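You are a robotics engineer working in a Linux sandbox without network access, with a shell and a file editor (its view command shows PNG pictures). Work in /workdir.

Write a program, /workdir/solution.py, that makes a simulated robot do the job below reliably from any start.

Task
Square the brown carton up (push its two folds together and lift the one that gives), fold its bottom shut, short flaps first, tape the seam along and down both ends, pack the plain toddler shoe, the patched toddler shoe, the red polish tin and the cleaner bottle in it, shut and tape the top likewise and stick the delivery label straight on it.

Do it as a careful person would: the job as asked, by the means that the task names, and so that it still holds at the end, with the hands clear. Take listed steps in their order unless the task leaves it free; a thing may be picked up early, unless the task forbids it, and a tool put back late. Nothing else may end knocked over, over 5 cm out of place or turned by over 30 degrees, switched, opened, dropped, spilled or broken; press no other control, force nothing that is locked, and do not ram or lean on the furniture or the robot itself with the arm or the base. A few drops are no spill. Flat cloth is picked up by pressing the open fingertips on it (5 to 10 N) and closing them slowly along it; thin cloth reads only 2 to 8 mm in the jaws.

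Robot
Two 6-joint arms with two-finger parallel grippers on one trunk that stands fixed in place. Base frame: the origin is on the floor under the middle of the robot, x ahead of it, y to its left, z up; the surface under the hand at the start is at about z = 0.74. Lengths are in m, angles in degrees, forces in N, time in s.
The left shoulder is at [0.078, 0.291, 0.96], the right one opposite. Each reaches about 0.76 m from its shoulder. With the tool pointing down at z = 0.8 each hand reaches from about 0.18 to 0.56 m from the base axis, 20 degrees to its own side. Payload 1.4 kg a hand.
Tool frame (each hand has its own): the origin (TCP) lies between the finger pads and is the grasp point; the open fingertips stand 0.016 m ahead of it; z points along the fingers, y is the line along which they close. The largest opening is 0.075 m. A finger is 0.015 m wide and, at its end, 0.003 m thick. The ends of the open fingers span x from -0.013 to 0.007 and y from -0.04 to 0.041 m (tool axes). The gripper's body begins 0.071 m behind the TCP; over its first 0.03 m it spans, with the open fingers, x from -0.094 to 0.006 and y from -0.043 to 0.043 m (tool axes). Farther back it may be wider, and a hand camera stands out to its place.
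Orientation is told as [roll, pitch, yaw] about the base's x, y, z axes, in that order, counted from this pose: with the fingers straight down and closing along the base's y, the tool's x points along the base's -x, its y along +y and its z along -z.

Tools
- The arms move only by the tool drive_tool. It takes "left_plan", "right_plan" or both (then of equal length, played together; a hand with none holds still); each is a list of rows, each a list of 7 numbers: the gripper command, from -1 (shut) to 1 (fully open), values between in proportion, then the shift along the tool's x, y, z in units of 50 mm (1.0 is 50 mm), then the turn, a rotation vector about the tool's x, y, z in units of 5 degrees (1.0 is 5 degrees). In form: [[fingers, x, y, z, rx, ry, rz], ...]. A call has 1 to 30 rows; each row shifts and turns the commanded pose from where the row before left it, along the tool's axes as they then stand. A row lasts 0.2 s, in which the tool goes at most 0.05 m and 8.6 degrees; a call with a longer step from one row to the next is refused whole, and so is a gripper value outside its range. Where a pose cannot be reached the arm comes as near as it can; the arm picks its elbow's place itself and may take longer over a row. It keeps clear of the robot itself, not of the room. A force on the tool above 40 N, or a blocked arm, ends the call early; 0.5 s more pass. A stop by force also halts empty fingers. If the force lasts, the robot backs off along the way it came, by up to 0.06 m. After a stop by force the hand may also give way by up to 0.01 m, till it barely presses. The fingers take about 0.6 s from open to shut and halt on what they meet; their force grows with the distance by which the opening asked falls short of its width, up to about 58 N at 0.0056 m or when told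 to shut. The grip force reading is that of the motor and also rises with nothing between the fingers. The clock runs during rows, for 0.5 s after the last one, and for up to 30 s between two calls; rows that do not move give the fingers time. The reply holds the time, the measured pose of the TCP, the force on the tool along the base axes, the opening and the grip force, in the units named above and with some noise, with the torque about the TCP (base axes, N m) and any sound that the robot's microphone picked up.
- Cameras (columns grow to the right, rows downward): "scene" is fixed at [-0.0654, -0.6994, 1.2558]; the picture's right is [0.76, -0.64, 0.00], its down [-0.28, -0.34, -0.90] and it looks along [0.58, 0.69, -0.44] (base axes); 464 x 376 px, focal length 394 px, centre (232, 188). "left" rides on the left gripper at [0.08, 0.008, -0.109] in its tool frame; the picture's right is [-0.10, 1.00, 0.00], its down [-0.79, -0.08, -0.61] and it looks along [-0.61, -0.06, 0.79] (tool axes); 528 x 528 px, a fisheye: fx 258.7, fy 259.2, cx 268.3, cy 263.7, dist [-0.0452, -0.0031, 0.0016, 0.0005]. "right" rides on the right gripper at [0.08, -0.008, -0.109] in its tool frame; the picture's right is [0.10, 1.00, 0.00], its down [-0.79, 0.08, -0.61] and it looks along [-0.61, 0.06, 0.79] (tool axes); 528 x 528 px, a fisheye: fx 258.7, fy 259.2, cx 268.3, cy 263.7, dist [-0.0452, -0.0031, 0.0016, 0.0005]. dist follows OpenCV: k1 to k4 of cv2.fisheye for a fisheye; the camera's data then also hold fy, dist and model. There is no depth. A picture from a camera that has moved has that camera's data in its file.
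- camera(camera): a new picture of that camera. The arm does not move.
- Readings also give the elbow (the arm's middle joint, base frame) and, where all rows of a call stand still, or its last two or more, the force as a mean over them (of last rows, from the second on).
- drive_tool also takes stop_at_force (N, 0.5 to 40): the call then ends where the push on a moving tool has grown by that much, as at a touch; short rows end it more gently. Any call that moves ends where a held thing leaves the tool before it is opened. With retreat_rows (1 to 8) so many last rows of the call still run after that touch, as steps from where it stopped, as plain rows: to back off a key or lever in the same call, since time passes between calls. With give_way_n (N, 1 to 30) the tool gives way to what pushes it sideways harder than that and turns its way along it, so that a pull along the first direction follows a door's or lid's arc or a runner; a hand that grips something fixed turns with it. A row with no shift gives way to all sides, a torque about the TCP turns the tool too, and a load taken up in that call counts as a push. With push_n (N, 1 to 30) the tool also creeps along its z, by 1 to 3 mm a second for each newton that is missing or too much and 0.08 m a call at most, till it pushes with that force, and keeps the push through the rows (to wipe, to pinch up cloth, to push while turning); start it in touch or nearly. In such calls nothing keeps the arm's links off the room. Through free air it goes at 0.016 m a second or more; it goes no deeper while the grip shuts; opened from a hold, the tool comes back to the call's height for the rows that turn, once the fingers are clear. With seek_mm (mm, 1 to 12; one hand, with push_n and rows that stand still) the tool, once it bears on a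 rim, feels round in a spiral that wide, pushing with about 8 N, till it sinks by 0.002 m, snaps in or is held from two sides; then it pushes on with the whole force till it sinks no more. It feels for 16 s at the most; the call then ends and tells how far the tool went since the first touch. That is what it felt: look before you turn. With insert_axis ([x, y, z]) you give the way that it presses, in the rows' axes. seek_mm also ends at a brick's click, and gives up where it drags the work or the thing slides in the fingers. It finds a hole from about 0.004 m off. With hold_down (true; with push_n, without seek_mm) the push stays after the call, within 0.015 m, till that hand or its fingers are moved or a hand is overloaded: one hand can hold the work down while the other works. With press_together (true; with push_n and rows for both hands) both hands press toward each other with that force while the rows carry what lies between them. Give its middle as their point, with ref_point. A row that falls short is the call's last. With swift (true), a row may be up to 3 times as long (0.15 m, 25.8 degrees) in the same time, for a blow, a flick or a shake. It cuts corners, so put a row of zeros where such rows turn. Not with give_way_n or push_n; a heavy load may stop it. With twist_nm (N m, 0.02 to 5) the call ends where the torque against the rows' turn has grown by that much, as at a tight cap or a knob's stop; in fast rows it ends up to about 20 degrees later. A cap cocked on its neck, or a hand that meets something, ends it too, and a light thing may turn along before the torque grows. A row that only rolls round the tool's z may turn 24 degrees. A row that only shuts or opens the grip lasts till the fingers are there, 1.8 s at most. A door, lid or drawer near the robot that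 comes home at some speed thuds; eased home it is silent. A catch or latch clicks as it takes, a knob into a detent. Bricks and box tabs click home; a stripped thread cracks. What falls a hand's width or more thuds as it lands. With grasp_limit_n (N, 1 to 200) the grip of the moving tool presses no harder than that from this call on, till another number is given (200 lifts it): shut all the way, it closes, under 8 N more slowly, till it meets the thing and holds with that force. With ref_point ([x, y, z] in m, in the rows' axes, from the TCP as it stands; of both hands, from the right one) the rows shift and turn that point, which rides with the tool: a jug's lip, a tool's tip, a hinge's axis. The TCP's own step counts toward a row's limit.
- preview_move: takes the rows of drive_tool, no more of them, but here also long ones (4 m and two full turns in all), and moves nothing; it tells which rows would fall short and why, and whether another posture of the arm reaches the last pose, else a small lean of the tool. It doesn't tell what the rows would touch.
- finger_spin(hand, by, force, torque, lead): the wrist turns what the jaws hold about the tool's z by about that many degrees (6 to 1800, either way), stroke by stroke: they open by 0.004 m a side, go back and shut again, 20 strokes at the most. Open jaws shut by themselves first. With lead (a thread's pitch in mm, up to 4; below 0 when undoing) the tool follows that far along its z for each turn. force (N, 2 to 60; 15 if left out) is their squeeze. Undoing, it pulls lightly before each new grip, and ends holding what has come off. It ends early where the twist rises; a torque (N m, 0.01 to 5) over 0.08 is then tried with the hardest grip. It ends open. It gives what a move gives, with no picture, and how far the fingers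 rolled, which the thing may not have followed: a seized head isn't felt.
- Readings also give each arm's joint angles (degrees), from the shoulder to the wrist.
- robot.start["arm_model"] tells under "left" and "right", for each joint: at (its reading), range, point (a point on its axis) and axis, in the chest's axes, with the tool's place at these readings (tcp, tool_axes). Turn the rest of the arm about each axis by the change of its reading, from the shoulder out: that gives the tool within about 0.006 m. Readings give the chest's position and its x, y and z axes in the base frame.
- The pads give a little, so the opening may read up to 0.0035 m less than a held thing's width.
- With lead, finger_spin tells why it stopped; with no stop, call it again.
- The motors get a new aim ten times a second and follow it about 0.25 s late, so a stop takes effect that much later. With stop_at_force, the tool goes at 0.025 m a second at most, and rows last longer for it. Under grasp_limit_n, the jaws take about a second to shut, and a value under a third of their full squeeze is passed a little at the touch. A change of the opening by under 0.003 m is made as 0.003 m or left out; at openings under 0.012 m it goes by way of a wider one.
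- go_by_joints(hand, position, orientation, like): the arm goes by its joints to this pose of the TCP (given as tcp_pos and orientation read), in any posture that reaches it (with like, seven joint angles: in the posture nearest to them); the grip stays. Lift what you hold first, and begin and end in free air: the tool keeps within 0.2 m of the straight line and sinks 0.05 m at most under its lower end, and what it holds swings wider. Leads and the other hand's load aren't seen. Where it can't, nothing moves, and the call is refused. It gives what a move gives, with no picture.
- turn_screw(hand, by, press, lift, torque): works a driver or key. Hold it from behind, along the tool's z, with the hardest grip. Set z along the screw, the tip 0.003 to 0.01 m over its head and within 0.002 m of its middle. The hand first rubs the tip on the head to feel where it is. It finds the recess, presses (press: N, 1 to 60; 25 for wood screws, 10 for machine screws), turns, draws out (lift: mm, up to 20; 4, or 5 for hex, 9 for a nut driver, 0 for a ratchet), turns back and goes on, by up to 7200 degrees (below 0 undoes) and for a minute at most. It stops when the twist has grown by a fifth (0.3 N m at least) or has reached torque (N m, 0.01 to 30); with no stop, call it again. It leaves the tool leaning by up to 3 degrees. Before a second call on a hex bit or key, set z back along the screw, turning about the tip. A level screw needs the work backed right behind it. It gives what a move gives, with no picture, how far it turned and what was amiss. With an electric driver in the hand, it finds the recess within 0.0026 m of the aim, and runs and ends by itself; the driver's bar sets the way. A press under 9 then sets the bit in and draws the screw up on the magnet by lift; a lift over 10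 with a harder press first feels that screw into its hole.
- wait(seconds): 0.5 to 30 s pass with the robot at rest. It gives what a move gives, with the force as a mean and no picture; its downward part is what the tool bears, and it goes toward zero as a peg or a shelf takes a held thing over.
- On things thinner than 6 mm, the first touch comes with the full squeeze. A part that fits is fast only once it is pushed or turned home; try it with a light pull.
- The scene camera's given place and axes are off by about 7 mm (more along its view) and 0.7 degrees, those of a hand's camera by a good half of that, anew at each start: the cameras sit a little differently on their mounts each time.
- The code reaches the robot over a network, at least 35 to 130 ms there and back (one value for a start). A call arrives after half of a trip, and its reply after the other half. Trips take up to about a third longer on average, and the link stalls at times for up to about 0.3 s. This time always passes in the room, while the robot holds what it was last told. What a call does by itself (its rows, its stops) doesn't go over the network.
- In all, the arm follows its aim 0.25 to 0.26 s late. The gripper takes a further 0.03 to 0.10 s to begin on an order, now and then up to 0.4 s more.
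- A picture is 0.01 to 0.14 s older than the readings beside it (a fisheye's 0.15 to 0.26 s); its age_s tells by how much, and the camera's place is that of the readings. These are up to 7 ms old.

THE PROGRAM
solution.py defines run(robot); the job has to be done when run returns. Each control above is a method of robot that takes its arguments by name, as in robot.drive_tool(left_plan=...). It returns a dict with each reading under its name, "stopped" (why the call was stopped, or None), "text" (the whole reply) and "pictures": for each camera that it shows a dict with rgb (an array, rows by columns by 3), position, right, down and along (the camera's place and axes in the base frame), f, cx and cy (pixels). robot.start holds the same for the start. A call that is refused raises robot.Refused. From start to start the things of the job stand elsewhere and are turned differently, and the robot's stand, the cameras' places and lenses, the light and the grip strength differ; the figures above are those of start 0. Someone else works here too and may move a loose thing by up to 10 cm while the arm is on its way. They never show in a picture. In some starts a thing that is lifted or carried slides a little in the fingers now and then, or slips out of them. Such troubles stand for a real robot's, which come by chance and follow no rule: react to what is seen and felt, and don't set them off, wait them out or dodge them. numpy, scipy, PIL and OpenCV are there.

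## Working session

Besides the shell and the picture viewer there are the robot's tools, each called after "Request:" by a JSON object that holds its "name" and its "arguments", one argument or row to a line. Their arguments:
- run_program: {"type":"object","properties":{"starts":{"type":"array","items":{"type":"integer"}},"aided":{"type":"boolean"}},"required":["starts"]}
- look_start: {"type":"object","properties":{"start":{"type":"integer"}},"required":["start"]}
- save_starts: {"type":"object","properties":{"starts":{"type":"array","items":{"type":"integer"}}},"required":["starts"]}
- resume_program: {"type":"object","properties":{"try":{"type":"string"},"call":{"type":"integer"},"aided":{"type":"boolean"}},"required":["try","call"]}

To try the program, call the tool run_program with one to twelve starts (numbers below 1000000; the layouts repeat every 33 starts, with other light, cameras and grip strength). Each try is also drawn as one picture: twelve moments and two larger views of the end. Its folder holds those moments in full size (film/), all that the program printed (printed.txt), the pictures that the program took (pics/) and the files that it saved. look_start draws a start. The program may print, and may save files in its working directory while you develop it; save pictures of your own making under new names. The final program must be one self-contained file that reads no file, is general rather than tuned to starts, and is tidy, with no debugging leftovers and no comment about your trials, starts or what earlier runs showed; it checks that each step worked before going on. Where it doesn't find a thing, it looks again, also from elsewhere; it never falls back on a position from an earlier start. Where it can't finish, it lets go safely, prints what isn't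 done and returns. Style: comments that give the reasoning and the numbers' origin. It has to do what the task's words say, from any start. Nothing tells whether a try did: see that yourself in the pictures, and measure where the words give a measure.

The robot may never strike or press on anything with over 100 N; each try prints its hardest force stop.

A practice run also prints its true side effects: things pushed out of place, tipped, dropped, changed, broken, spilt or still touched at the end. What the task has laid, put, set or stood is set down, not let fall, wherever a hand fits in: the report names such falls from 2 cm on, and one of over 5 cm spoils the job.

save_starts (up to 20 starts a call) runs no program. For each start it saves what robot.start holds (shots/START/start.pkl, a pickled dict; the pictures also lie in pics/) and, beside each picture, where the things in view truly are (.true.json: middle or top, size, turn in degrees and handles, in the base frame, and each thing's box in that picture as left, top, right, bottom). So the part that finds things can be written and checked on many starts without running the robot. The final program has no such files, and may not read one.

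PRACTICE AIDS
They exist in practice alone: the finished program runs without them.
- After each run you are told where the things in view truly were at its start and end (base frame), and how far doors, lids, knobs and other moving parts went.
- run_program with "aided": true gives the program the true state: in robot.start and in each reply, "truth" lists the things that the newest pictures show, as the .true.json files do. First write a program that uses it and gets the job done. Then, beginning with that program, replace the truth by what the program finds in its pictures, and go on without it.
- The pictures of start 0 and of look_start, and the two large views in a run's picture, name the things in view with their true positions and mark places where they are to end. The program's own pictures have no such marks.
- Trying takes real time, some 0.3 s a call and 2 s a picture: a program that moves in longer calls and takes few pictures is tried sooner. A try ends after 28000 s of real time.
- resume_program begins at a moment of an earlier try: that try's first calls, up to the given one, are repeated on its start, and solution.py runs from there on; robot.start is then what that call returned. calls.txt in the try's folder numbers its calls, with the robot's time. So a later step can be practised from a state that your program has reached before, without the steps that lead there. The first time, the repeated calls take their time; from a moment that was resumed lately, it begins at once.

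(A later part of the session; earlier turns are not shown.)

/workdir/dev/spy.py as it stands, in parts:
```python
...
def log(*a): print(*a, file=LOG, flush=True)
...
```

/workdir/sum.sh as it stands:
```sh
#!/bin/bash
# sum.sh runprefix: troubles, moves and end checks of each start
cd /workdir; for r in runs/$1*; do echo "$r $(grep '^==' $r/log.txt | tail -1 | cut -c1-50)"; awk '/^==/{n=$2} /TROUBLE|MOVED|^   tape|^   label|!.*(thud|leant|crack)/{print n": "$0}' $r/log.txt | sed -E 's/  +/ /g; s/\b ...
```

Request:
{"name": "run_program", "arguments": {
  "starts": [10,11,12,13,14,15,16,17,18,19],
  "aided": true
}}

```text
start 10: the program ran to its end; ended at 1547 s after 898 calls; force stops 0; side effects: none; picture: runs/099_start10/film.png
truly, at the start (base frame, m): brown carton middle [0.383, -0.115, 0.742], turned -93.0 degrees; plain toddler shoe middle [0.375, 0.256, 0.761], turned 65.0 degrees; brown carton inside top [0.334, -0.113, 0.828], turned -93.0 degrees; patched toddler shoe middle [0.353, 0.08, 0.761], turned -116.0 degrees; red polish tin middle [0.59, 0.047, 0.752], turned -175.0 degrees; cleaner bottle middle [0.519, 0.032, 0.784], turned 79.0 degrees; delivery label middle [0.575, 0.168, 0.815], turned -99.0 degrees; brown carton left bottom flap middle [0.29, -0.075, 0.749], turned to 0.0 degrees (shut 90.0, open 0.0); brown carton front bottom flap middle [0.285, -0.11, 0.742], turned to 0.0 degrees (shut 90.0, open 0.0); brown carton left wall middle [0.385, -0.08, 0.749], turned to 2.0 degrees (shut 90.0, open 0.0); brown carton back bottom flap middle [0.275, -0.28, 0.752], turned to 0.0 degrees (shut 90.0, open 0.0); brown carton left top flap middle [0.48, -0.085, 0.749], turned to 0.0 degrees (shut 90.0, open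 0.0); brown carton back wall middle [0.374, -0.285, 0.752], turned to 178.0 degrees (shut 90.0, open 0.0); brown carton front top flap middle [0.482, -0.121, 0.742], turned to 0.0 degrees (shut 90.0, open 0.0); brown carton right bottom flap middle [0.277, -0.315, 0.745], turned to -0.0 degrees (shut 90.0, open 0.0); label feeder middle [0.6, 0.164, 0.777], turned -99.0 degrees
truly, at the end (base frame, m): brown carton middle [0.486, -0.05, 0.797], turned -47.0 degrees; brown carton inside top [0.422, -0.11, 0.748], turned -47.0 degrees; delivery label middle [0.387, -0.133, 0.855], turned -137.0 degrees; brown carton back top flap middle [0.386, -0.135, 0.853], turned to 90.2 degrees (shut 90.0, open 0.0); brown carton right top flap middle [0.475, -0.164, 0.847], turned to 92.5 degrees (shut 90.0, open 0.0); brown carton back wall middle [0.354, -0.164, 0.797], turned to 88.0 degrees (shut 90.0, open 0.0); brown carton right wall middle [0.503, -0.197, 0.797], turned to 92.0 degrees (shut 90.0, open 0.0); brown carton front top flap middle [0.454, -0.08, 0.853], turned to 90.3 degrees (shut 90.0, open 0.0)
truly, parts that move: brown carton left bottom flap turns from 90 (shut) to 0 (open) degrees: 0 at the start, 0 to 151.8 on the way, 89.9 at the end; brown carton front bottom flap turns from 90 (shut) to 0 (open) degrees: 0 at the start, -2.2 to 90.3 on the way, 90.1 at the end; brown carton left wall turns from 90 (shut) to 0 (open) degrees: 2 at the start, 2 to 135 on the way, 92 at the end; brown carton back bottom flap turns from 90 (shut) to 0 (open) degrees: 0 at the start, -10 to 90.3 on the way, 90.2 at the end; brown carton left top flap turns from 90 (shut) to 0 (open) degrees: 0 at the start, 0 to 144.8 on the way, 90 at the end; brown carton back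 wall turns from 90 (shut) to 0 (open) degrees: 178 at the start, 45 to 178 on the way, 88 at the end; brown carton front top flap turns from 90 (shut) to 0 (open) degrees: 0 at the start, -11 to 90.3 on the way, 90.3 at the end; brown carton right bottom flap turns from 90 (shut) to 0 (open) degrees: -0 at the start, -0 to 146.6 on the way, 89.8 at the end
Trying to fold the short top flaps: the short flaps jam
Trying to tape the top: the strip of tape is not whole

start 11: the program ran to its end; ended at 1471 s after 835 calls; force stops 0; side effects: none; picture: runs/099_start11/film.png
truly, at the start (base frame, m): plain toddler shoe middle [0.418, 0.232, 0.761], turned -57.0 degrees; brown carton inside top [0.435, -0.189, 0.828], turned -104.0 degrees; patched toddler shoe middle [0.401, 0.076, 0.761], turned -87.0 degrees; red polish tin middle [0.701, 0.036, 0.752], turned 1.0 degrees; cleaner bottle middle [0.57, -0.019, 0.784], turned 56.0 degrees; delivery label middle [0.579, 0.157, 0.815], turned -68.0 degrees; brown carton left bottom flap middle [0.4, -0.145, 0.749], turned to 0.0 degrees (shut 90.0, open 0.0); brown carton front bottom flap middle [0.388, -0.178, 0.742], turned to 0.0 degrees (shut 90.0, open 0.0); brown carton back bottom flap middle [0.348, -0.343, 0.752], turned to 0.0 degrees (shut 90.0, open 0.0); brown carton left wall middle [0.492, -0.167, 0.749], turned to 2.0 degrees (shut 90.0, open 0.0); brown carton right bottom flap middle [0.343, -0.378, 0.745], turned to -0.0 degrees (shut 90.0, open 0.0); brown carton back wall middle [0.444, -0.366, 0.752], turned to 178.0 degrees (shut 90.0, open 0.0); brown carton right wall middle [0.436, -0.4, 0.745], turned to 2.0 degrees (shut 90.0, open 0.0); brown carton left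 top flap middle [0.584, -0.189, 0.749], turned to 0.0 degrees (shut 90.0, open 0.0); brown carton front top flap middle [0.58, -0.224, 0.742], turned to 0.0 degrees (shut 90.0, open 0.0); label feeder middle [0.603, 0.166, 0.777], turned -68.0 degrees
truly, at the end (base frame, m): brown carton middle [0.49, -0.05, 0.797], turned -49.0 degrees; delivery label middle [0.391, -0.13, 0.855], turned -140.0 degrees; brown carton back top flap middle [0.387, -0.131, 0.853], turned to 90.2 degrees (shut 90.0, open 0.0); brown carton right top flap middle [0.475, -0.163, 0.847], turned to 93.0 degrees (shut 90.0, open 0.0); brown carton back wall middle [0.355, -0.159, 0.797], turned to 87.9 degrees (shut 90.0, open 0.0); brown carton right wall middle [0.502, -0.197, 0.797], turned to 92.1 degrees (shut 90.0, open 0.0); brown carton front top flap middle [0.457, -0.079, 0.853], turned to 90.3 degrees (shut 90.0, open 0.0)
truly, parts that move: brown carton left bottom flap turns from 90 (shut) to 0 (open) degrees: 0 at the start, 0 to 159.4 on the way, 90 at the end; brown carton front bottom flap turns from 90 (shut) to 0 (open) degrees: 0 at the start, -1.9 to 90.3 on the way, 90.1 at the end; brown carton back bottom flap turns from 90 (shut) to 0 (open) degrees: 0 at the start, -9.9 to 90.4 on the way, 90 at the end; brown carton left wall turns from 90 (shut) to 0 (open) degrees: 2 at the start, 2 to 135 on the way, 92.1 at the end; brown carton right bottom flap turns from 90 (shut) to 0 (open) degrees: -0 at the start, -0 to 145.1 on the way, 89.8 at the end; brown carton back wall turns from 90 (shut) to 0 (open) degrees: 178 at the start, 45 to 178 on the way, 87.9 at the end; brown carton right wall turns from 90 (shut) to 0 (open) degrees: 2 at the start, 2 to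 135 on the way, 92.1 at the end; brown carton left top flap turns from 90 (shut) to 0 (open) degrees: 0 at the start, 0 to 145.4 on the way, 90 at the end
Trying to fold the short top flaps: the short flaps jam
Trying to put the tape gun back: a move was stopped: stopped in row 4 (right hand): the held thing left the tool; the commanded pose is now the measured one

start 12: the program ran to its end; ended at 285 s after 169 calls; force stops 3, the hardest at 46 N; side effects: none; picture: runs/099_start12/film.png
truly, at the start (base frame, m): brown carton middle [0.363, -0.176, 0.742], turned -96.0 degrees; plain toddler shoe middle [0.249, 0.17, 0.761], turned 179.0 degrees; brown carton inside top [0.314, -0.171, 0.828], turned -96.0 degrees; patched toddler shoe middle [0.303, 0.008, 0.761], turned 94.0 degrees; red polish tin middle [0.496, -0.017, 0.752], turned 92.0 degrees; cleaner bottle middle [0.345, 0.098, 0.784], turned 117.0 degrees; delivery label middle [0.482, 0.123, 0.815], turned -68.0 degrees; brown carton left wall middle [0.367, -0.141, 0.749], turned to 2.0 degrees (shut 90.0, open 0.0); brown carton front bottom flap middle [0.265, -0.165, 0.742], turned to 0.0 degrees (shut 90.0, open 0.0); brown carton left bottom flap middle [0.273, -0.131, 0.749], turned to 0.0 degrees (shut 90.0, open 0.0); brown carton back wall middle [0.345, -0.345, 0.752], turned to 178.0 degrees (shut 90.0, open 0.0); brown carton back bottom flap middle [0.246, -0.334, 0.752], turned to 0.0 degrees (shut 90.0, open 0.0); brown carton front top flap middle [0.461, -0.187, 0.742], turned to 0.0 degrees (shut 90.0, open 0.0); brown carton left top flap middle [0.461, -0.151, 0.749], turned to 0.0 degrees (shut 90.0, open 0.0); brown carton right wall middle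 [0.341, -0.38, 0.745], turned to 2.0 degrees (shut 90.0, open 0.0); brown carton back top flap middle [0.443, -0.356, 0.752], turned to 0.0 degrees (shut 90.0, open 0.0)
truly, at the end (base frame, m): brown carton middle [0.37, -0.175, 0.742], turned -97.0 degrees; plain toddler shoe middle [0.249, 0.17, 0.761], turned 179.0 degrees; brown carton inside top [0.321, -0.169, 0.829], turned -97.0 degrees; patched toddler shoe middle [0.397, 0.256, 0.761], turned 93.0 degrees; red polish tin middle [0.248, 0.034, 0.752], turned 73.0 degrees; cleaner bottle middle [0.345, 0.098, 0.784], turned 117.0 degrees; delivery label middle [0.482, 0.123, 0.815], turned -68.0 degrees; brown carton back wall middle [0.349, -0.343, 0.752], turned to 178.0 degrees (shut 90.0, open 0.0); brown carton back top flap middle [0.447, -0.356, 0.752], turned to 0.0 degrees (shut 90.0, open 0.0); brown carton right wall middle [0.344, -0.378, 0.745], turned to 2.0 degrees (shut 90.0, open 0.0); brown carton right top flap middle [0.438, -0.39, 0.745], turned to 0.0 degrees (shut 90.0, open 0.0); brown carton back bottom flap middle [0.251, -0.331, 0.752], turned to 0.0 degrees (shut 90.0, open 0.0)
truly, parts that move: brown carton left wall turns from 90 (shut) to 0 (open) degrees: 2 at the start, 2 to 2 on the way, 2 at the end; brown carton front bottom flap turns from 90 (shut) to 0 (open) degrees: 0 at the start, 0 to 0 on the way, -0 at the end; brown carton left bottom flap turns from 90 (shut) to 0 (open) degrees: 0 at the start, 0 to 0 on the way, 0 at the end; brown carton back wall turns from 90 (shut) to 0 (open) degrees: 178 at the start, 178 to 178 on the way, 178 at the end; brown carton back bottom flap turns from 90 (shut) to 0 (open) degrees: 0 at the start, 0 to 0 on the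 way, 0 at the end; brown carton front top flap turns from 90 (shut) to 0 (open) degrees: 0 at the start, 0 to 0 on the way, -0 at the end; brown carton left top flap turns from 90 (shut) to 0 (open) degrees: 0 at the start, 0 to 0 on the way, 0 at the end; brown carton right wall turns from 90 (shut) to 0 (open) degrees: 2 at the start, 2 to 2 on the way, 2 at the end
Trying to slide the flat carton into reach: a move was stopped: stopped in row 5 (right hand): the force on the tool passed its limit at 46 N (the readings are from after the stop); the commanded pose is now the measured one
Trying to slide the flat carton into reach: a move was stopped: stopped in row 4 (right hand): the force on the tool passed its limit at 44 N (the readings are from after the stop); the commanded pose is now the measured one
Trying to slide the flat carton into reach: a move was stopped: stopped in row 4 (right hand): the force on the tool passed its limit at 43 N (the readings are from after the stop); the commanded pose is now the measured one
Not done: slide the flat carton into reach; square the carton up; stand it bottom up; fold the short bottom flaps; bring it between the hands; fold the long bottom flaps; tape the bottom; tip the carton over; stand it upright; pack the plain shoe; pack the patched shoe; pack the tin; pack the bottle; bring the carton between the hands; fold the short top flaps; set it straight again; fold the long top flaps; tape the top; stick the label on; put the tape gun back; take the hands away

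start 13: the program ran to its end; ended at 280 s after 169 calls; force stops 0; side effects: none; picture: runs/099_start13/film.png
truly, at the start (base frame, m): brown carton middle [0.405, -0.21, 0.742], turned -74.0 degrees; plain toddler shoe middle [0.334, 0.185, 0.761], turned 31.0 degrees; brown carton inside top [0.357, -0.224, 0.828], turned -74.0 degrees; patched toddler shoe middle [0.286, 0.026, 0.761], turned 81.0 degrees; red polish tin middle [0.417, -0.013, 0.752], turned -92.0 degrees; cleaner bottle middle [0.495, 0.037, 0.784], turned -173.0 degrees; delivery label middle [0.499, 0.145, 0.815], turned -74.0 degrees; brown carton left bottom flap middle [0.304, -0.202, 0.749], turned to 0.0 degrees (shut 90.0, open 0.0); brown carton front bottom flap middle [0.31, -0.237, 0.742], turned to 0.0 degrees (shut 90.0, open 0.0); brown carton left wall middle [0.396, -0.176, 0.749], turned to 2.0 degrees (shut 90.0, open 0.0); brown carton left top flap middle [0.487, -0.151, 0.749], turned to 0.0 degrees (shut 90.0, open 0.0); brown carton front top flap middle [0.5, -0.184, 0.742], turned to 0.0 degrees (shut 90.0, open 0.0); brown carton back bottom flap middle [0.355, -0.4, 0.752], turned to 0.0 degrees (shut 90.0, open 0.0); label feeder middle [0.524, 0.152, 0.777], turned -74.0 degrees; brown carton back wall middle [0.451, -0.374, 0.752], turned to 178.0 degrees (shut 90.0, open 0.0); brown carton right bottom flap middle [0.369, -0.433, 0.745], turned to -0.0 degrees (shut 90.0, open 0.0)
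truly, at the end (base frame, m): plain toddler shoe middle [0.334, 0.185, 0.761], turned 31.0 degrees; brown carton inside top [0.357, -0.224, 0.828], turned -74.0 degrees; patched toddler shoe middle [0.262, 0.052, 0.761], turned 110.0 degrees; red polish tin middle [0.412, -0.016, 0.752], turned -92.0 degrees; cleaner bottle middle [0.495, 0.037, 0.784], turned -173.0 degrees; delivery label middle [0.499, 0.145, 0.815], turned -74.0 degrees; brown carton back bottom flap middle [0.355, -0.4, 0.752], turned to 0.0 degrees (shut 90.0, open 0.0); brown carton back wall middle [0.451, -0.374, 0.752], turned to 178.0 degrees (shut 90.0, open 0.0); brown carton right bottom flap middle [0.369, -0.433, 0.745], turned to -0.0 degrees (shut 90.0, open 0.0); brown carton right wall middle [0.46, -0.408, 0.745], turned to 2.0 degrees (shut 90.0, open 0.0)
truly, parts that move: brown carton left bottom flap turns from 90 (shut) to 0 (open) degrees: 0 at the start, 0 to 0 on the way, 0 at the end; brown carton front bottom flap turns from 90 (shut) to 0 (open) degrees: 0 at the start, 0 to 0 on the way, 0 at the end; brown carton left wall turns from 90 (shut) to 0 (open) degrees: 2 at the start, 2 to 2 on the way, 2 at the end; brown carton left top flap turns from 90 (shut) to 0 (open) degrees: 0 at the start, 0 to 0 on the way, 0 at the end; brown carton front top flap turns from 90 (shut) to 0 (open) degrees: 0 at the start, 0 to 0 on the way, 0 at the end; brown carton back bottom flap turns from 90 (shut) to 0 (open) degrees: 0 at the start, 0 to 0 on the way, 0 at the end; brown carton back wall turns from 90 (shut) to 0 (open) degrees: 178 at the start, 178 to 178 on the way, 178 at the end; brown carton right bottom flap turns from 90 (shut) to 0 (open) degrees: -0 at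 the start, -0 to -0 on the way, -0 at the end
Trying to put the goods aside: a move was stopped: a row fell short
Trying to put the goods aside: a move was stopped: a row fell short
Trying to put the goods aside: a move was stopped: a row fell short
Not done: put the goods aside; slide the flat carton into reach; square the carton up; stand it bottom up; fold the short bottom flaps; bring it between the hands; fold the long bottom flaps; tape the bottom; tip the carton over; stand it upright; pack the plain shoe; pack the patched shoe; pack the tin; pack the bottle; bring the carton between the hands; fold the short top flaps; set it straight again; fold the long top flaps; tape the top; stick the label on; put the tape gun back; take the hands away

start 14: the program ran to its end; ended at 1348 s after 754 calls; force stops 1, the hardest at 40 N; side effects: none; picture: runs/099_start14/film.png
truly, at the start (base frame, m): brown carton middle [0.411, -0.047, 0.742], turned -93.0 degrees; plain toddler shoe middle [0.328, 0.309, 0.761], turned 6.0 degrees; brown carton inside top [0.361, -0.044, 0.828], turned -93.0 degrees; patched toddler shoe middle [0.359, 0.129, 0.761], turned -91.0 degrees; red polish tin middle [0.421, 0.292, 0.752], turned -143.0 degrees; cleaner bottle middle [0.501, 0.388, 0.784], turned 163.0 degrees; delivery label middle [0.555, 0.225, 0.815], turned -54.0 degrees; brown carton left bottom flap middle [0.318, -0.006, 0.749], turned to 0.0 degrees (shut 90.0, open 0.0); brown carton front bottom flap middle [0.312, -0.041, 0.742], turned to 0.0 degrees (shut 90.0, open 0.0); brown carton left wall middle [0.413, -0.012, 0.749], turned to 2.0 degrees (shut 90.0, open 0.0); brown carton back bottom flap middle [0.302, -0.211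, 0.752], turned to 0.0 degrees (shut 90.0, open 0.0); brown carton right bottom flap middle [0.304, -0.246, 0.745], turned to -0.0 degrees (shut 90.0, open 0.0); brown carton back wall middle [0.401, -0.217, 0.752], turned to 178.0 degrees (shut 90.0, open 0.0); label feeder middle [0.576, 0.241, 0.777], turned -54.0 degrees; brown carton left top flap middle [0.508, -0.018, 0.749], turned to 0.0 degrees (shut 90.0, open 0.0); brown carton right wall middle [0.399, -0.252, 0.745], turned to 2.0 degrees (shut 90.0, open 0.0)
truly, at the end (base frame, m): brown carton middle [0.489, -0.052, 0.797], turned -49.0 degrees; delivery label middle [0.389, -0.132, 0.855], turned -139.0 degrees; brown carton back top flap middle [0.386, -0.133, 0.853], turned to 90.2 degrees (shut 90.0, open 0.0); brown carton right top flap middle [0.474, -0.165, 0.848], turned to 91.7 degrees (shut 90.0, open 0.0); brown carton back wall middle [0.354, -0.161, 0.797], turned to 87.9 degrees (shut 90.0, open 0.0); brown carton right wall middle [0.501, -0.199, 0.797], turned to 92.1 degrees (shut 90.0, open 0.0); brown carton front top flap middle [0.456, -0.081, 0.853], turned to 90.2 degrees (shut 90.0, open 0.0); red tape gun middle [0.492, -0.434, 0.769], turned 18.0 degrees; brown carton left top flap middle [0.368, -0.049, 0.849], turned to 90.0 degrees (shut 90.0, open 0.0)
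truly, parts that move: brown carton left bottom flap turns from 90 (shut) to 0 (open) degrees: 0 at the start, 0 to 155.9 on the way, 89.9 at the end; brown carton front bottom flap turns from 90 (shut) to 0 (open) degrees: 0 at the start, -2.5 to 90.3 on the way, 90.2 at the end; brown carton left wall turns from 90 (shut) to 0 (open) degrees: 2 at the start, 2 to 135 on the way, 92.1 at the end; brown carton back bottom flap turns from 90 (shut) to 0 (open) degrees: 0 at the start, -10.5 to 90.4 on the way, 90.2 at the end; brown carton right bottom flap turns from 90 (shut) to 0 (open) degrees: -0 at the start, -0 to 148 on the way, 89.8 at the end; brown carton back wall turns from 90 (shut) to 0 (open) degrees: 178 at the start, 45 to 178 on the way, 87.9 at the end; brown carton left top flap turns from 90 (shut) to 0 (open) degrees: 0 at the start, 0 to 145.1 on the way, 90 at the end; brown carton right wall turns from 90 (shut) to 0 (open) degrees: 2 at the start, 2 to 135 on the way, 92.1 at the end
Trying to pack the patched shoe: a move was stopped: stopped in row 5 (left hand): the force on the tool passed its limit at 40 N (the readings are from after the stop); the commanded pose is now the measured one

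start 15: the program ran to its end; ended at 1309 s after 715 calls; force stops 0; side effects: none; picture: runs/099_start15/film.png
truly, at the start (base frame, m): plain toddler shoe middle [0.526, 0.193, 0.761], turned -6.0 degrees; brown carton inside top [0.453, -0.16, 0.828], turned -78.0 degrees; patched toddler shoe middle [0.422, 0.175, 0.761], turned 5.0 degrees; red polish tin middle [0.7, 0.027, 0.752], turned -61.0 degrees; cleaner bottle middle [0.732, 0.125, 0.784], turned 83.0 degrees; delivery label middle [0.647, 0.243, 0.815], turned -81.0 degrees; brown carton left bottom flap middle [0.401, -0.135, 0.749], turned to 0.0 degrees (shut 90.0, open 0.0); brown carton front bottom flap middle [0.405, -0.17, 0.742], turned to 0.0 degrees (shut 90.0, open 0.0); brown carton left wall middle [0.494, -0.116, 0.749], turned to 2.0 degrees (shut 90.0, open 0.0); brown carton back bottom flap middle [0.439, -0.337, 0.752], turned to 0.0 degrees (shut 90.0, open 0.0); brown carton right bottom flap middle [0.45, -0.37, 0.745], turned to -0.0 degrees (shut 90.0, open 0.0); brown carton back wall middle [0.536, -0.317, 0.752], turned to 178.0 degrees (shut 90.0, open 0.0); brown carton left top flap middle [0.587, -0.097, 0.749], turned to 0.0 degrees (shut 90.0, open 0.0); brown carton front top flap middle [0.598, -0.13, 0.742], turned to 0.0 degrees (shut 90.0, open 0.0); brown carton right wall middle [0.543, -0.351, 0.745], turned to 2.0 degrees (shut 90.0, open 0.0); brown carton back top flap middle [0.633, -0.297, 0.752], turned to 0.0 degrees (shut 90.0, open 0.0)
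truly, at the end (base frame, m): brown carton middle [0.523, -0.045, 0.797], turned -45.0 degrees; delivery label middle [0.427, -0.133, 0.855], turned -137.0 degrees; brown carton back top flap middle [0.426, -0.132, 0.853], turned to 90.2 degrees (shut 90.0, open 0.0); brown carton right top flap middle [0.516, -0.158, 0.847], turned to 92.3 degrees (shut 90.0, open 0.0); brown carton back wall middle [0.395, -0.163, 0.797], turned to 87.9 degrees (shut 90.0, open 0.0); brown carton front top flap middle [0.492, -0.075, 0.853], turned to 90.2 degrees (shut 90.0, open 0.0); brown carton left top flap middle [0.403, -0.049, 0.849], turned to 90.0 degrees (shut 90.0, open 0.0); brown carton right wall middle [0.545, -0.19, 0.797], turned to 92.1 degrees (shut 90.0, open 0.0)
truly, parts that move: brown carton left bottom flap turns from 90 (shut) to 0 (open) degrees: 0 at the start, 0 to 152.8 on the way, 89.9 at the end; brown carton front bottom flap turns from 90 (shut) to 0 (open) degrees: 0 at the start, -2.5 to 90.3 on the way, 90 at the end; brown carton left wall turns from 90 (shut) to 0 (open) degrees: 2 at the start, 2 to 135 on the way, 92.1 at the end; brown carton back bottom flap turns from 90 (shut) to 0 (open) degrees: 0 at the start, -10.2 to 90.3 on the way, 90 at the end; brown carton right bottom flap turns from 90 (shut) to 0 (open) degrees: -0 at the start, -0 to 145.7 on the way, 89.8 at the end; brown carton back wall turns from 90 (shut) to 0 (open) degrees: 178 at the start, 45 to 178 on the way, 87.9 at the end; brown carton left top flap turns from 90 (shut) to 0 (open) degrees: 0 at the start, 0 to 144.4 on the way, 90 at the end; brown carton front top flap turns from 90 (shut) to 0 (open) degrees: 0 at the start, -10.9 to 90.3 on the way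, 90.2 at the end

start 16: the program ran to its end; ended at 1278 s after 733 calls; force stops 0; side effects: none; picture: runs/099_start16/film.png
truly, at the start (base frame, m): brown carton middle [0.455, -0.099, 0.742], turned -66.0 degrees; plain toddler shoe middle [0.379, 0.256, 0.761], turned 72.0 degrees; brown carton inside top [0.41, -0.119, 0.828], turned -66.0 degrees; patched toddler shoe middle [0.411, 0.117, 0.761], turned -85.0 degrees; red polish tin middle [0.599, 0.118, 0.752], turned -111.0 degrees; cleaner bottle middle [0.713, 0.003, 0.784], turned -142.0 degrees; delivery label middle [0.517, 0.256, 0.815], turned -90.0 degrees; brown carton left bottom flap middle [0.354, -0.105, 0.749], turned to 0.0 degrees (shut 90.0, open 0.0); brown carton front bottom flap middle [0.365, -0.138, 0.742], turned to 0.0 degrees (shut 90.0, open 0.0); brown carton left wall middle [0.441, -0.066, 0.749], turned to 2.0 degrees (shut 90.0, open 0.0); brown carton back bottom flap middle [0.434, -0.294, 0.752], turned to 0.0 degrees (shut 90.0, open 0.0); brown carton right bottom flap middle [0.451, -0.324, 0.745], turned to -0.0 degrees (shut 90.0, open 0.0); label feeder middle [0.543, 0.256, 0.777], turned -90.0 degrees; brown carton back wall middle [0.524, -0.254, 0.752], turned to 178.0 degrees (shut 90.0, open 0.0); brown carton left top flap middle [0.528, -0.028, 0.749], turned to 0.0 degrees (shut 90.0, open 0.0); brown carton front top flap middle [0.546, -0.059, 0.742], turned to 0.0 degrees (shut 90.0, open 0.0)
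truly, at the end (base frame, m): brown carton middle [0.493, -0.061, 0.797], turned -50.0 degrees; delivery label middle [0.391, -0.139, 0.855], turned -138.0 degrees; brown carton back top flap middle [0.388, -0.14, 0.853], turned to 90.2 degrees (shut 90.0, open 0.0); brown carton right top flap middle [0.475, -0.174, 0.848], turned to 91.8 degrees (shut 90.0, open 0.0); brown carton back wall middle [0.355, -0.167, 0.797], turned to 87.9 degrees (shut 90.0, open 0.0); brown carton right wall middle [0.501, -0.208, 0.797], turned to 92.1 degrees (shut 90.0, open 0.0); brown carton front top flap middle [0.459, -0.089, 0.853], turned to 90.3 degrees (shut 90.0, open 0.0); label feeder middle [0.543, 0.256, 0.777], turned -90.0 degrees
truly, parts that move: brown carton left bottom flap turns from 90 (shut) to 0 (open) degrees: 0 at the start, 0 to 153 on the way, 89.9 at the end; brown carton front bottom flap turns from 90 (shut) to 0 (open) degrees: 0 at the start, -1.9 to 90.3 on the way, 90.2 at the end; brown carton left wall turns from 90 (shut) to 0 (open) degrees: 2 at the start, 2 to 135 on the way, 92.1 at the end; brown carton back bottom flap turns from 90 (shut) to 0 (open) degrees: 0 at the start, -10.2 to 90.4 on the way, 90 at the end; brown carton right bottom flap turns from 90 (shut) to 0 (open) degrees: -0 at the start, -0 to 149.5 on the way, 89.8 at the end; brown carton back wall turns from 90 (shut) to 0 (open) degrees: 178 at the start, 45 to 178 on the way, 87.9 at the end; brown carton left top flap turns from 90 (shut) to 0 (open) degrees: 0 at the start, 0 to 143.9 on the way, 90 at the end; brown carton front top flap turns from 90 (shut) to 0 (open) degrees: 0 at the start, -10.9 to 90.3 on the way, 90.3 at the end
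Trying to fold the short top flaps: the short flaps jam

start 17: the program ran to its end; ended at 1243 s after 720 calls; force stops 0; side effects: none; picture: runs/099_start17/film.png
truly, at the start (base frame, m): brown carton middle [0.428, -0.1, 0.742], turned -59.0 degrees; plain toddler shoe middle [0.483, 0.3, 0.761], turned -30.0 degrees; brown carton inside top [0.385, -0.126, 0.828], turned -59.0 degrees; patched toddler shoe middle [0.363, 0.107, 0.761], turned -89.0 degrees; red polish tin middle [0.621, 0.015, 0.752], turned 60.0 degrees; cleaner bottle middle [0.491, 0.125, 0.784], turned 101.0 degrees; delivery label middle [0.664, 0.192, 0.815], turned -66.0 degrees; brown carton left bottom flap middle [0.328, -0.118, 0.749], turned to 0.0 degrees (shut 90.0, open 0.0); brown carton front bottom flap middle [0.343, -0.151, 0.742], turned to 0.0 degrees (shut 90.0, open 0.0); brown carton left wall middle [0.41, -0.07, 0.749], turned to 2.0 degrees (shut 90.0, open 0.0); brown carton left top flap middle [0.492, -0.022, 0.749], turned to 0.0 degrees (shut 90.0, open 0.0); brown carton front top flap middle [0.513, -0.05, 0.742], turned to 0.0 degrees (shut 90.0, open 0.0); brown carton back bottom flap middle [0.429, -0.297, 0.752], turned to 0.0 degrees (shut 90.0, open 0.0); brown carton back wall middle [0.514, -0.247, 0.752], turned to 178.0 degrees (shut 90.0, open 0.0); brown carton right bottom flap middle [0.45, -0.325, 0.745], turned to -0.0 degrees (shut 90.0, open 0.0); brown carton right wall middle [0.532, -0.277, 0.745], turned to 2.0 degrees (shut 90.0, open 0.0)
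truly, at the end (base frame, m): brown carton middle [0.505, -0.052, 0.797], turned -50.0 degrees; delivery label middle [0.402, -0.132, 0.855], turned -141.0 degrees; brown carton back top flap middle [0.401, -0.132, 0.853], turned to 90.2 degrees (shut 90.0, open 0.0); brown carton right top flap middle [0.489, -0.165, 0.847], turned to 92.3 degrees (shut 90.0, open 0.0); brown carton back wall middle [0.369, -0.16, 0.797], turned to 88.0 degrees (shut 90.0, open 0.0); brown carton right wall middle [0.515, -0.199, 0.797], turned to 92.0 degrees (shut 90.0, open 0.0); brown carton front top flap middle [0.472, -0.08, 0.853], turned to 90.3 degrees (shut 90.0, open 0.0)
truly, parts that move: brown carton left bottom flap turns from 90 (shut) to 0 (open) degrees: 0 at the start, 0 to 95.2 on the way, 90 at the end; brown carton front bottom flap turns from 90 (shut) to 0 (open) degrees: 0 at the start, -2.1 to 90.3 on the way, 90 at the end; brown carton left wall turns from 90 (shut) to 0 (open) degrees: 2 at the start, 2 to 135 on the way, 92 at the end; brown carton left top flap turns from 90 (shut) to 0 (open) degrees: 0 at the start, 0 to 144.8 on the way, 90 at the end; brown carton front top flap turns from 90 (shut) to 0 (open) degrees: 0 at the start, -10.4 to 90.3 on the way, 90.3 at the end; brown carton back bottom flap turns from 90 (shut) to 0 (open) degrees: 0 at the start, -10 to 90.3 on the way, 90 at the end; brown carton back wall turns from 90 (shut) to 0 (open) degrees: 178 at the start, 45 to 178 on the way, 88 at the end; brown carton right bottom flap turns from 90 (shut) to 0 (open) degrees: -0 at the start, -0 to 147.6 on the way, 89.8 at the end

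start 18: the program ran to its end; ended at 210 s after 134 calls; force stops 3, the hardest at 46 N; side effects: none; picture: runs/099_start18/film.png
truly, at the start (base frame, m): plain toddler shoe middle [0.353, 0.265, 0.761], turned -72.0 degrees; brown carton inside top [0.356, -0.065, 0.828], turned -109.0 degrees; patched toddler shoe middle [0.306, 0.121, 0.761], turned 101.0 degrees; red polish tin middle [0.634, -0.025, 0.752], turned -35.0 degrees; cleaner bottle middle [0.467, 0.374, 0.784], turned -106.0 degrees; delivery label middle [0.528, 0.2, 0.815], turned -84.0 degrees; brown carton left bottom flap middle [0.325, -0.017, 0.749], turned to 0.0 degrees (shut 90.0, open 0.0); brown carton front bottom flap middle [0.31, -0.049, 0.742], turned to 0.0 degrees (shut 90.0, open 0.0); brown carton back bottom flap middle [0.255, -0.21, 0.752], turned to 0.0 degrees (shut 90.0, open 0.0); brown carton left wall middle [0.415, -0.048, 0.749], turned to 2.0 degrees (shut 90.0, open 0.0); brown carton right bottom flap middle [0.247, -0.245, 0.745], turned to -0.0 degrees (shut 90.0, open 0.0); brown carton back wall middle [0.348, -0.242, 0.752], turned to 178.0 degrees (shut 90.0, open 0.0); brown carton right wall middle [0.337, -0.275, 0.745], turned to 2.0 degrees (shut 90.0, open 0.0); brown carton left top flap middle [0.505, -0.079, 0.749], turned to 0.0 degrees (shut 90.0, open 0.0); label feeder middle [0.554, 0.203, 0.777], turned -84.0 degrees; brown carton front top flap middle [0.497, -0.113, 0.742], turned to 0.0 degrees (shut 90.0, open 0.0)
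truly, at the end (base frame, m): brown carton middle [0.404, -0.086, 0.742], turned -108.0 degrees; plain toddler shoe middle [0.353, 0.265, 0.761], turned -72.0 degrees; brown carton inside top [0.356, -0.071, 0.829], turned -108.0 degrees; patched toddler shoe middle [0.306, 0.121, 0.761], turned 101.0 degrees; red polish tin middle [0.634, -0.025, 0.752], turned -35.0 degrees; cleaner bottle middle [0.467, 0.374, 0.784], turned -106.0 degrees; delivery label middle [0.528, 0.2, 0.815], turned -84.0 degrees; brown carton back top flap middle [0.447, -0.277, 0.752], turned to 0.0 degrees (shut 90.0, open 0.0); brown carton right top flap middle [0.432, -0.31, 0.745], turned to 0.0 degrees (shut 90.0, open 0.0); brown carton back wall middle [0.352, -0.248, 0.752], turned to 178.0 degrees (shut 90.0, open 0.0); brown carton right wall middle [0.342, -0.281, 0.745], turned to 2.0 degrees (shut 90.0, open 0.0); label feeder middle [0.554, 0.203, 0.777], turned -84.0 degrees
truly, parts that move: brown carton left bottom flap turns from 90 (shut) to 0 (open) degrees: 0 at the start, 0 to 0 on the way, 0 at the end; brown carton front bottom flap turns from 90 (shut) to 0 (open) degrees: 0 at the start, 0 to 0 on the way, -0 at the end; brown carton back bottom flap turns from 90 (shut) to 0 (open) degrees: 0 at the start, 0 to 0 on the way, 0 at the end; brown carton left wall turns from 90 (shut) to 0 (open) degrees: 2 at the start, 2 to 2 on the way, 2 at the end; brown carton right bottom flap turns from 90 (shut) to 0 (open) degrees: -0 at the start, -0 to -0 on the way, 0 at the end; brown carton back wall turns from 90 (shut) to 0 (open) degrees: 178 at the start, 178 to 178 on the way, 178 at the end; brown carton right wall turns from 90 (shut) to 0 (open) degrees: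 2 at the start, 2 to 2 on the way, 2 at the end; brown carton left top flap turns from 90 (shut) to 0 (open) degrees: 0 at the start, 0 to 0 on the way, 0 at the end
Trying to slide the flat carton into reach: a move was stopped: stopped in row 4 (right hand): the force on the tool passed its limit at 45 N (the readings are from after the stop); the commanded pose is now the measured one
Trying to slide the flat carton into reach: a move was stopped: stopped in row 4 (right hand): the force on the tool passed its limit at 46 N (the readings are from after the stop); the commanded pose is now the measured one
Trying to slide the flat carton into reach: a move was stopped: stopped in row 4 (right hand): the force on the tool passed its limit at 43 N (the readings are from after the stop); the commanded pose is now the measured one
Not done: slide the flat carton into reach; square the carton up; stand it bottom up; fold the short bottom flaps; bring it between the hands; fold the long bottom flaps; tape the bottom; tip the carton over; stand it upright; pack the plain shoe; pack the patched shoe; pack the tin; pack the bottle; bring the carton between the hands; fold the short top flaps; set it straight again; fold the long top flaps; tape the top; stick the label on; put the tape gun back; take the hands away

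start 19: the program ran to its end; ended at 668 s after 395 calls; force stops 0; side effects: none; picture: runs/099_start19/film.png
truly, at the start (base frame, m): brown carton middle [0.379, -0.086, 0.742], turned -111.0 degrees; plain toddler shoe middle [0.267, 0.332, 0.761], turned 79.0 degrees; brown carton inside top [0.332, -0.068, 0.828], turned -111.0 degrees; patched toddler shoe middle [0.261, 0.137, 0.761], turned 74.0 degrees; red polish tin middle [0.422, 0.126, 0.752], turned -95.0 degrees; cleaner bottle middle [0.611, 0.121, 0.784], turned -178.0 degrees; delivery label middle [0.408, 0.26, 0.815], turned -75.0 degrees; label feeder middle [0.433, 0.266, 0.777], turned -75.0 degrees; brown carton front bottom flap middle [0.287, -0.05, 0.742], turned to 0.0 degrees (shut 90.0, open 0.0); brown carton left bottom flap middle [0.303, -0.019, 0.749], turned to 0.0 degrees (shut 90.0, open 0.0); brown carton back bottom flap middle [0.225, -0.208, 0.752], turned to 0.0 degrees (shut 90.0, open 0.0); brown carton left wall middle [0.391, -0.053, 0.749], turned to 2.0 degrees (shut 90.0, open 0.0); brown carton back wall middle [0.317, -0.244, 0.752], turned to 178.0 degrees (shut 90.0, open 0.0); brown carton right bottom flap middle [0.216, -0.242, 0.745], turned to -0.0 degrees (shut 90.0, open 0.0); brown carton right wall middle [0.304, -0.277, 0.745], turned to 2.0 degrees (shut 90.0, open 0.0); brown carton left top flap middle [0.48, -0.088, 0.749], turned to 0.0 degrees (shut 90.0, open 0.0)
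truly, at the end (base frame, m): brown carton middle [0.5, -0.281, 0.797], turned -81.0 degrees; plain toddler shoe middle [0.267, 0.332, 0.761], turned 79.0 degrees; patched toddler shoe middle [0.261, 0.137, 0.761], turned 74.0 degrees; red polish tin middle [0.422, 0.126, 0.752], turned -95.0 degrees; cleaner bottle middle [0.611, 0.121, 0.784], turned -178.0 degrees; delivery label middle [0.408, 0.26, 0.815], turned -75.0 degrees; brown carton back top flap middle [0.328, -0.301, 0.896], turned to 0.8 degrees (shut 90.0, open 0.0); brown carton right top flap middle [0.433, -0.411, 0.892], turned to -0.0 degrees (shut 90.0, open 0.0); brown carton back wall middle [0.328, -0.301, 0.797], turned to 87.9 degrees (shut 90.0, open 0.0); brown carton right wall middle [0.432, -0.411, 0.797], turned to 92.1 degrees (shut 90.0, open 0.0); brown carton front top flap middle [0.494, -0.281, 0.896], turned to 7.5 degrees (shut 90.0, open 0.0); brown carton left top flap middle [0.395, -0.17, 0.892], turned to 0.0 degrees (shut 90.0, open 0.0); brown carton right bottom flap middle [0.428, -0.368, 0.746], turned to 90.0 degrees (shut 90.0, open 0.0); brown carton back bottom flap middle [0.37, -0.294, 0.742], turned to 90.3 degrees (shut 90.0, open 0.0); brown carton front bottom flap middle [0.457, -0.287, 0.742], turned to 90.2 degrees (shut 90.0, open 0.0); brown carton left wall middle [0.395, -0.17, 0.797], turned to 92.1 degrees (shut 90.0, open 0.0)
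truly, parts that move: brown carton front bottom flap turns from 90 (shut) to 0 (open) degrees: 0 at the start, -2.3 to 90.3 on the way, 90.2 at the end; brown carton left bottom flap turns from 90 (shut) to 0 (open) degrees: 0 at the start, -0.1 to 152 on the way, 90 at the end; brown carton back bottom flap turns from 90 (shut) to 0 (open) degrees: 0 at the start, -10.4 to 90.3 on the way, 90.3 at the end; brown carton left wall turns from 90 (shut) to 0 (open) degrees: 2 at the start, 2 to 135 on the way, 92.1 at the end; brown carton back wall turns from 90 (shut) to 0 (open) degrees: 178 at the start, 45 to 178 on the way, 87.9 at the end; brown carton right bottom flap turns from 90 (shut) to 0 (open) degrees: -0 at the start, -0 to 147.2 on the way, 90 at the end; brown carton right wall turns from 90 (shut) to 0 (open) degrees: 2 at the start, 2 to 135 on the way, 92.1 at the end; brown carton left top flap turns from 90 (shut) to 0 (open) degrees: 0 at the start, 0 to 0 on the way, 0 at the end
Trying to pack the plain shoe: a move was stopped: a row fell short
Trying to pack the plain shoe: a move was stopped: a row fell short
Trying to pack the plain shoe: a move was stopped: a row fell short
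Not done: pack the plain shoe; pack the patched shoe; pack the tin; pack the bottle; bring the carton between the hands; fold the short top flaps; set it straight again; fold the long top flaps; tape the top; stick the label on; put the tape gun back; take the hands away
```

```bash
cd /workdir; ./sum.sh 099
```

```text
runs/099_start10 == 23 take the hands away  call 897 t1544 cpu51
9: tape 4 11 {'rip': 17, 'snap': 1} True
12: MOVED plain toddler shoe [-56. -64. .] tilt 0
17: TROUBLE the short flaps jam | fold_short
20: tape 4 11 {'rip': 15, 'snap': 1} False 
20: TROUBLE the strip of tape is not whole | tape
20: tape 4 11 {'rip': 17, 'snap': 1} True
21: label label [-1. -2. -1.] turn -1 tilt 0
runs/099_start11 == 23 take the hands away  call 834 t1467 cpu54
9: tape 4 11 {'rip': 17, 'snap': 1} True
12: MOVED plain toddler shoe [-54. 40. .] tilt 0
17: TROUBLE the short flaps jam | fold_short
20: tape 4 11 {'rip': 17, 'snap': 1} True 
21: label label [-4. 3. -1.] turn -2 tilt 0
22: MOVED red tape gun [-4. -7. .] tilt 0
22: TROUBLE a move was stopped: stopped in row 4 (right hand): the held thing left the tool | _play < move < take < carry < put_gun_back
runs/099_start12 == 3 slide the flat carton into reach  call 149 t2
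3: TROUBLE a move was stopped: stopped in row 5 (right hand): the force on the tool passed its limit at 46 N (the readings are from after the stop) | _play < move < slide
3: TROUBLE a move was stopped: stopped in row 4 (right hand): the force on the tool passed its limit at 44 N (the readings are from after the stop) | _play < move < slide
3: TROUBLE a move was stopped: stopped in row 4 (right hand): the force on the tool passed its limit at 43 N (the readings are from after the stop) | _play < move < slide
runs/099_start13 == 2 put the goods aside  call 143 t235 cpu30
2: TROUBLE a move was stopped: a row fell short | _play < move < travel < set_down < carry < put_goods_aside
2: TROUBLE a move was stopped: a row fell short | _play < move < travel < set_down < carry < put_goods_aside
2: TROUBLE a move was stopped: a row fell short | _play < move < travel < set_down < carry < put_goods_aside
runs/099_start14 == 23 take the hands away  call 753 t1345 cpu45
9: tape 4 11 {'rip': 17, 'snap': 1} True
13: TROUBLE a move was stopped: stopped in row 5 (left hand): the force on the tool passed its limit at 40 N (the readings are from after the stop) | _play < move < set_d
20: tape 4 11 {'rip': 17, 'snap': 1} True 
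21: label label [-6. 2. -1.] turn -1 tilt 0
runs/099_start15 == 23 take the hands away  call 714 t1306 cpu48
9: tape 4 11 {'rip': 17, 'snap': 1} True
20: tape 4 11 {'rip': 17, 'snap': 1} True 
21: label label [-9. 2. -1.] turn -2 tilt 0
runs/099_start16 == 23 take the hands away  call 732 t1275 cpu45
9: tape 4 11 {'rip': 17, 'snap': 1} True
14: #443 !the right forearm leant on something, up to 4 N
14: #444 !the right forearm leant on something, up to 10 N
14: #445 !the right forearm leant on something, up to 11 N
14: #446 !the right forearm leant on something, up to 10 N
17: TROUBLE the short flaps jam | fold_short
20: tape 4 11 {'rip': 17, 'snap': 1} True 
21: label label [-3. -1. -1.] turn 2 tilt 0
runs/099_start17 == 23 take the hands away  call 719 t1240 cpu46
9: tape 4 11 {'rip': 17, 'snap': 1} True
20: tape 4 11 {'rip': 17, 'snap': 1} True
21: label label [ 3. 12. -1.] turn -1 tilt 0
runs/099_start18 == 3 slide the flat carton into reach  call 114 t1
3: TROUBLE a move was stopped: stopped in row 4 (right hand): the force on the tool passed its limit at 45 N (the readings are from after the stop) | _play < move < slide
3: TROUBLE a move was stopped: stopped in row 4 (right hand): the force on the tool passed its limit at 46 N (the readings are from after the stop) | _play < move < slide
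3: TROUBLE a move was stopped: stopped in row 4 (right hand): the force on the tool passed its limit at 43 N (the readings are from after the stop) | _play < move < slide
runs/099_start19 == 12 pack the plain shoe  call 370 t640 cpu39
9: tape 4 11 {'rip': 17, 'snap': 1} True
12: TROUBLE a move was stopped: a row fell short | _play < move < take < carry < pack
12: TROUBLE a move was stopped: a row fell short | _play < move < take < carry < pack
12: TROUBLE a move was stopped: a row fell short | _play < move < take < carry < pack
```

```bash
cd /workdir && cat > ctx.sh <<'E'
#!/bin/bash
# ctx.sh run pattern [lines before] [after]: the calls round the first match
cd /workdir; r=$(ls -d runs/$1* | tail -1); grep -vE "^#[0-9]+ cam" $r/log.txt | grep -m1 -B${3:-6} -A${4:-0} -E "$2" | sed -E 's/  +/ /g; s/\b0\././g; s/; the commanded pose is now the measured one//; s/\(the readings are from after the stop\)//; s/out of reach, approached as far as the arm can//' | cut -c1-${W:-230}; echo
E
chmod +x ctx.sh; ./ctx.sh 099_start12 '!stopped' 8; ./ctx.sh 099_start18 '!stopped' 4; ./ctx.sh 099_start13 'short by' 8; ./ctx.sh 099_start19 'short by' 7; ./ctx.sh 099_start14 '!stopped' 8;  ./ctx.sh 099_start16 'leant' 6 5
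```

```text
 search carton .337 -.268 -98 off -17 -8 -2 q1.00
 best reach the flat carton 25 1
 best reach the flat carton 25 1
#113 L[372,300,1178] F[0,1,-1] o0 e[-1,1,0] R[348,-111,921] F[-2,0,-1] o0 e[0,0,0]
#114 R[336,-384,810] F[2,-1,-2] o0 e[0,0,-1]
#115 L[350,-114,808] F[0,0,1] o0 e[-2,0,1]
#116 L[352,-114,807] F[-4,5,1] o0 e[-2,1,0] R[337,-385,812] F[2,-1,-2] o0 e[1,0,-1]
#117 L[350,-114,772] F[-4,5,12] o0 e[3,-7,9] R[337,-385,775] F[-7,1,27] o0 e[10,-3,7]
#118 L[354,-115,775] F[2,-2,6] o0 e[-79,12,10] R[340,-385,774] F[-3,1,18] o1 e[-94,17,2] !stops so far: 1, the hardest at 46 N !stopped in row 5 (right hand): the force on the tool passed its limit at 46 N ; the commanded pose is 

#79 R[334,-274,808] F[0,1,3] o0 e[0,-1,2]
#80 L[415,-23,815] F[0,0,3] o0 e[-2,1,2]
#81 L[417,-24,814] F[-3,2,1] o0 e[-1,1,2] R[333,-273,806] F[-2,-1,1] o0 e[-1,-1,0]
#82 L[416,-25,777] F[-4,4,14] o0 e[6,-7,10] R[332,-274,767] F[-6,-1,29] o0 e[7,0,5]
#83 L[416,-27,777] F[1,-1,7] o0 e[-16,95,7] R[335,-276,770] F[-3,-2,19] o1 e[-88,111,5] !stops so far: 1, the hardest at 45 N !stopped in row 4 (right hand): the force on the tool passed its limit at 45 N ; the commanded pose is n

 best carry the tin 1
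#95 L[404,-13,839] F[-1,1,-1] o75 e[-2,1,0]
#96 L[420,-10,822] F[-3,3,-1] o75 e[-3,-1,-1]
#97 L[422,-10,825] F[0,0,1] o75 e[-2,-2,1]
 search tin .419 -.012 0 off 2 1 0 q0.88
#100 L[423,-8,766] F[-2,2,1] o75 e[-2,0,2]
#101 L[424,-8,765] F[0,-1,2] o57 e[-1,0,1]
#102 L[424,-6,809] F[-2,1,0] o57 e[-2,1,0]
#103 L[213,142,810] F[0,1,2] o57 e[2,-2,7] !left hand : row 17 (row 17: the arm would meet the robot's body; short by .008 m and 1.0 degrees)

#322 L[261,328,861] F[1,0,2] o75 e[0,2,5]
 search plain shoe .264 .336 167 off -3 4 -2 q0.61
 best carry the plain shoe 1
#325 L[261,328,860] F[0,0,2] o29 e[-1,2,5]
#326 L[288,340,835] F[3,0,0] o29 e[-1,-1,1]
#327 L[289,340,834] F[2,0,0] o29 e[0,-1,0]
 search plain shoe .265 .333 168 off -2 1 -2 q0.67
#330 L[298,342,785] F[-2,0,2] o29 e[-3,-1,11] !left hand : row 6 (row 6: the arm would meet the robot's body; short by .003 m and .0 degrees)

#387 L[311,139,837] F[4,-2,0] o29 e[2,1,-1]
 search patched shoe .359 .144 -7 off 1 -4 -1 q0.53
#390 L[312,131,779] F[-1,2,2] o29 e[2,-1,0]
#391 L[312,130,779] F[0,0,1] o3 e[2,-2,0]
#392 L[308,131,820] F[1,0,-3] o3 e[-2,-1,-4]
#393 L[385,-104,822] F[-1,1,0] o3 e[0,-2,1]
#394 L[384,-102,821] F[1,0,0] o3 e[0,-1,0]
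#395 L[384,-102,794] F[1,0,1] o3 e[0,-1,1]
#396 L[384,-104,784] F[-2,3,0] o3 e[0,-3,2] !stops so far: 1, the hardest at 40 N !stopped in row 5 (left hand): the force on the tool passed its limit at 40 N ; the commanded pose is now the mea

 search tin .417 -.055 -45 off 3 4 0 q0.97
#438 R[407,-51,760] F[-1,0,0] o75 e[0,2,3]
#439 R[408,-51,759] F[-1,-1,2] o57 e[0,2,2]
#440 R[408,-52,802] F[-2,-3,0] o57 e[0,1,0]
#441 R[435,-338,992] F[-1,0,0] o57 e[1,3,1]
#442 R[434,-340,991] F[-1,1,-1] o57 e[0,2,0]
#443 R[442,-344,784] F[-4,-2,3] o57 e[6,3,3] !the right forearm leant on something, up to 4 N
#444 R[460,-347,777] F[-2,2,5] o57 e[22,6,10] !the right forearm leant on something, up to 10 N
#445 R[460,-347,777] F[-2,2,6] o68 e[23,6,10] !the right forearm leant on something, up to 11 N
#446 R[435,-341,990] F[1,1,-3] o68 e[1,2,-1] !the right forearm leant on something, up to 10 N
 packed tin [-73. -27. 20.] turn 139 tilt 0
== 15 pack the bottle call 447 t782 cpu38
```

```bash
cd /workdir && sed -n 1,206p fin/a_kin.py | grep -n -A32 "^def hand_balls\|^HAND_BALLS\|^def balls_at" | head -90; cat fin/c_shape.py
```

```text
def line_of_balls(a, b, radius, step=None):
    count = 2 + int(np.linalg.norm(np.subtract(b, a)) / (step or radius))
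    balls = np.full((count, 4), radius)
    balls[:, :3] = a + np.arange(count)[:, None] / (count - 1) * np.subtract(b, a)
    return balls


@functools.lru_cache
def finger_balls(opening):
    """The two fingers, as balls (x, y, z, radius) in the tool frame. Each is a wedge, measured in the pictures."""
    balls = []
    for z, back, front, thick in ((0.0145, -0.007, 0.0, 0.003), (0.007, -0.014, 0.001, 0.0045), (0.0, -0.021, 0.002, 0.006),
                                  (-0.01, -0.031, 0.004, 0.008), (-0.02, -0.041, 0.005, 0.011),
                                  (-0.03, -0.051, 0.006, 0.015), (-0.04, -0.062, 0.008, 0.02), (-0.053, -0.09, 0.01, 0.026)):
        for side in (-1, 1):
            y = side * (opening + thick) / 2
            balls.append(line_of_balls((back + thick / 2, y, z), (front - thick / 2, y, z), thick / 2, 0.012))
    return np.vstack(balls)


BODY_BALLS = np.vstack([line_of_balls((-0.088, y, -0.078), (-0.002, y, -0.078), 0.014, 0.018) for y in (-0.033, -0.011, 0.011, 0.033)]
                       + [line_of_balls((-0.044, 0, -0.11), (-0.044, 0, -0.175), 0.03, 0.02),  # the gripper's motor
                          line_of_balls((-0.01, 0, -0.11), (0.07, 0, -0.12), 0.008, 0.015), [[0.08, 0, -0.12, 0.02]]])  # camera


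def placed(pose, balls):
    return np.column_stack([pose.at(balls[:, :3]), balls[:, 3]])


def balls_at(hand, q, opening, held=np.zeros((0, 4))):
    """The arm from the elbow on, the hand and what it holds, at joint angles q, in the base frame."""
    (shoulder, elbow, pitch, wrist, tcp), r = arm_frames(hand, q)
    motor = wrist + 0.06 * cross(unit(wrist - pitch), unit(cross(UP, shoulder - arm_base(hand))))
    return np.vstack([placed(Pose(tcp, r), np.vstack([finger_balls(round(opening, 3)), BODY_BALLS, held])),
                      line_of_balls(elbow, pitch, 0.04), line_of_balls(pitch, motor, 0.033), line_of_balls(wrist, motor, 0.032)])


def hand_balls(hand, pose, opening, *held):
    return balls_at(hand, joints_for(hand, pose), opening, *held)


def gap_between(a, b):
    return float(np.min(spatial.distance.cdist(a[:, :3], b[:, :3]) - a[:, 3:] - b[:, 3]))


def gap_to_block(balls, block, half):
    out = np.abs(block.local(balls[:, :3])) - half
    return float(np.min(np.linalg.norm(np.maximum(out, 0), axis=1) + np.minimum(out.max(axis=1), 0) - balls[:, 3]))


def block_balls(block, half):
    """Balls that fill a box."""
    radius = max(min(half), 0.012)
    spans = [np.linspace(-1, 1, 2 + int(1.5 * (h - radius) / radius)) * (h - radius) if h > radius else (0,) for h in half]
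    return np.array([(*block.at(middle), radius) for middle in itertools.product(*spans)])
```

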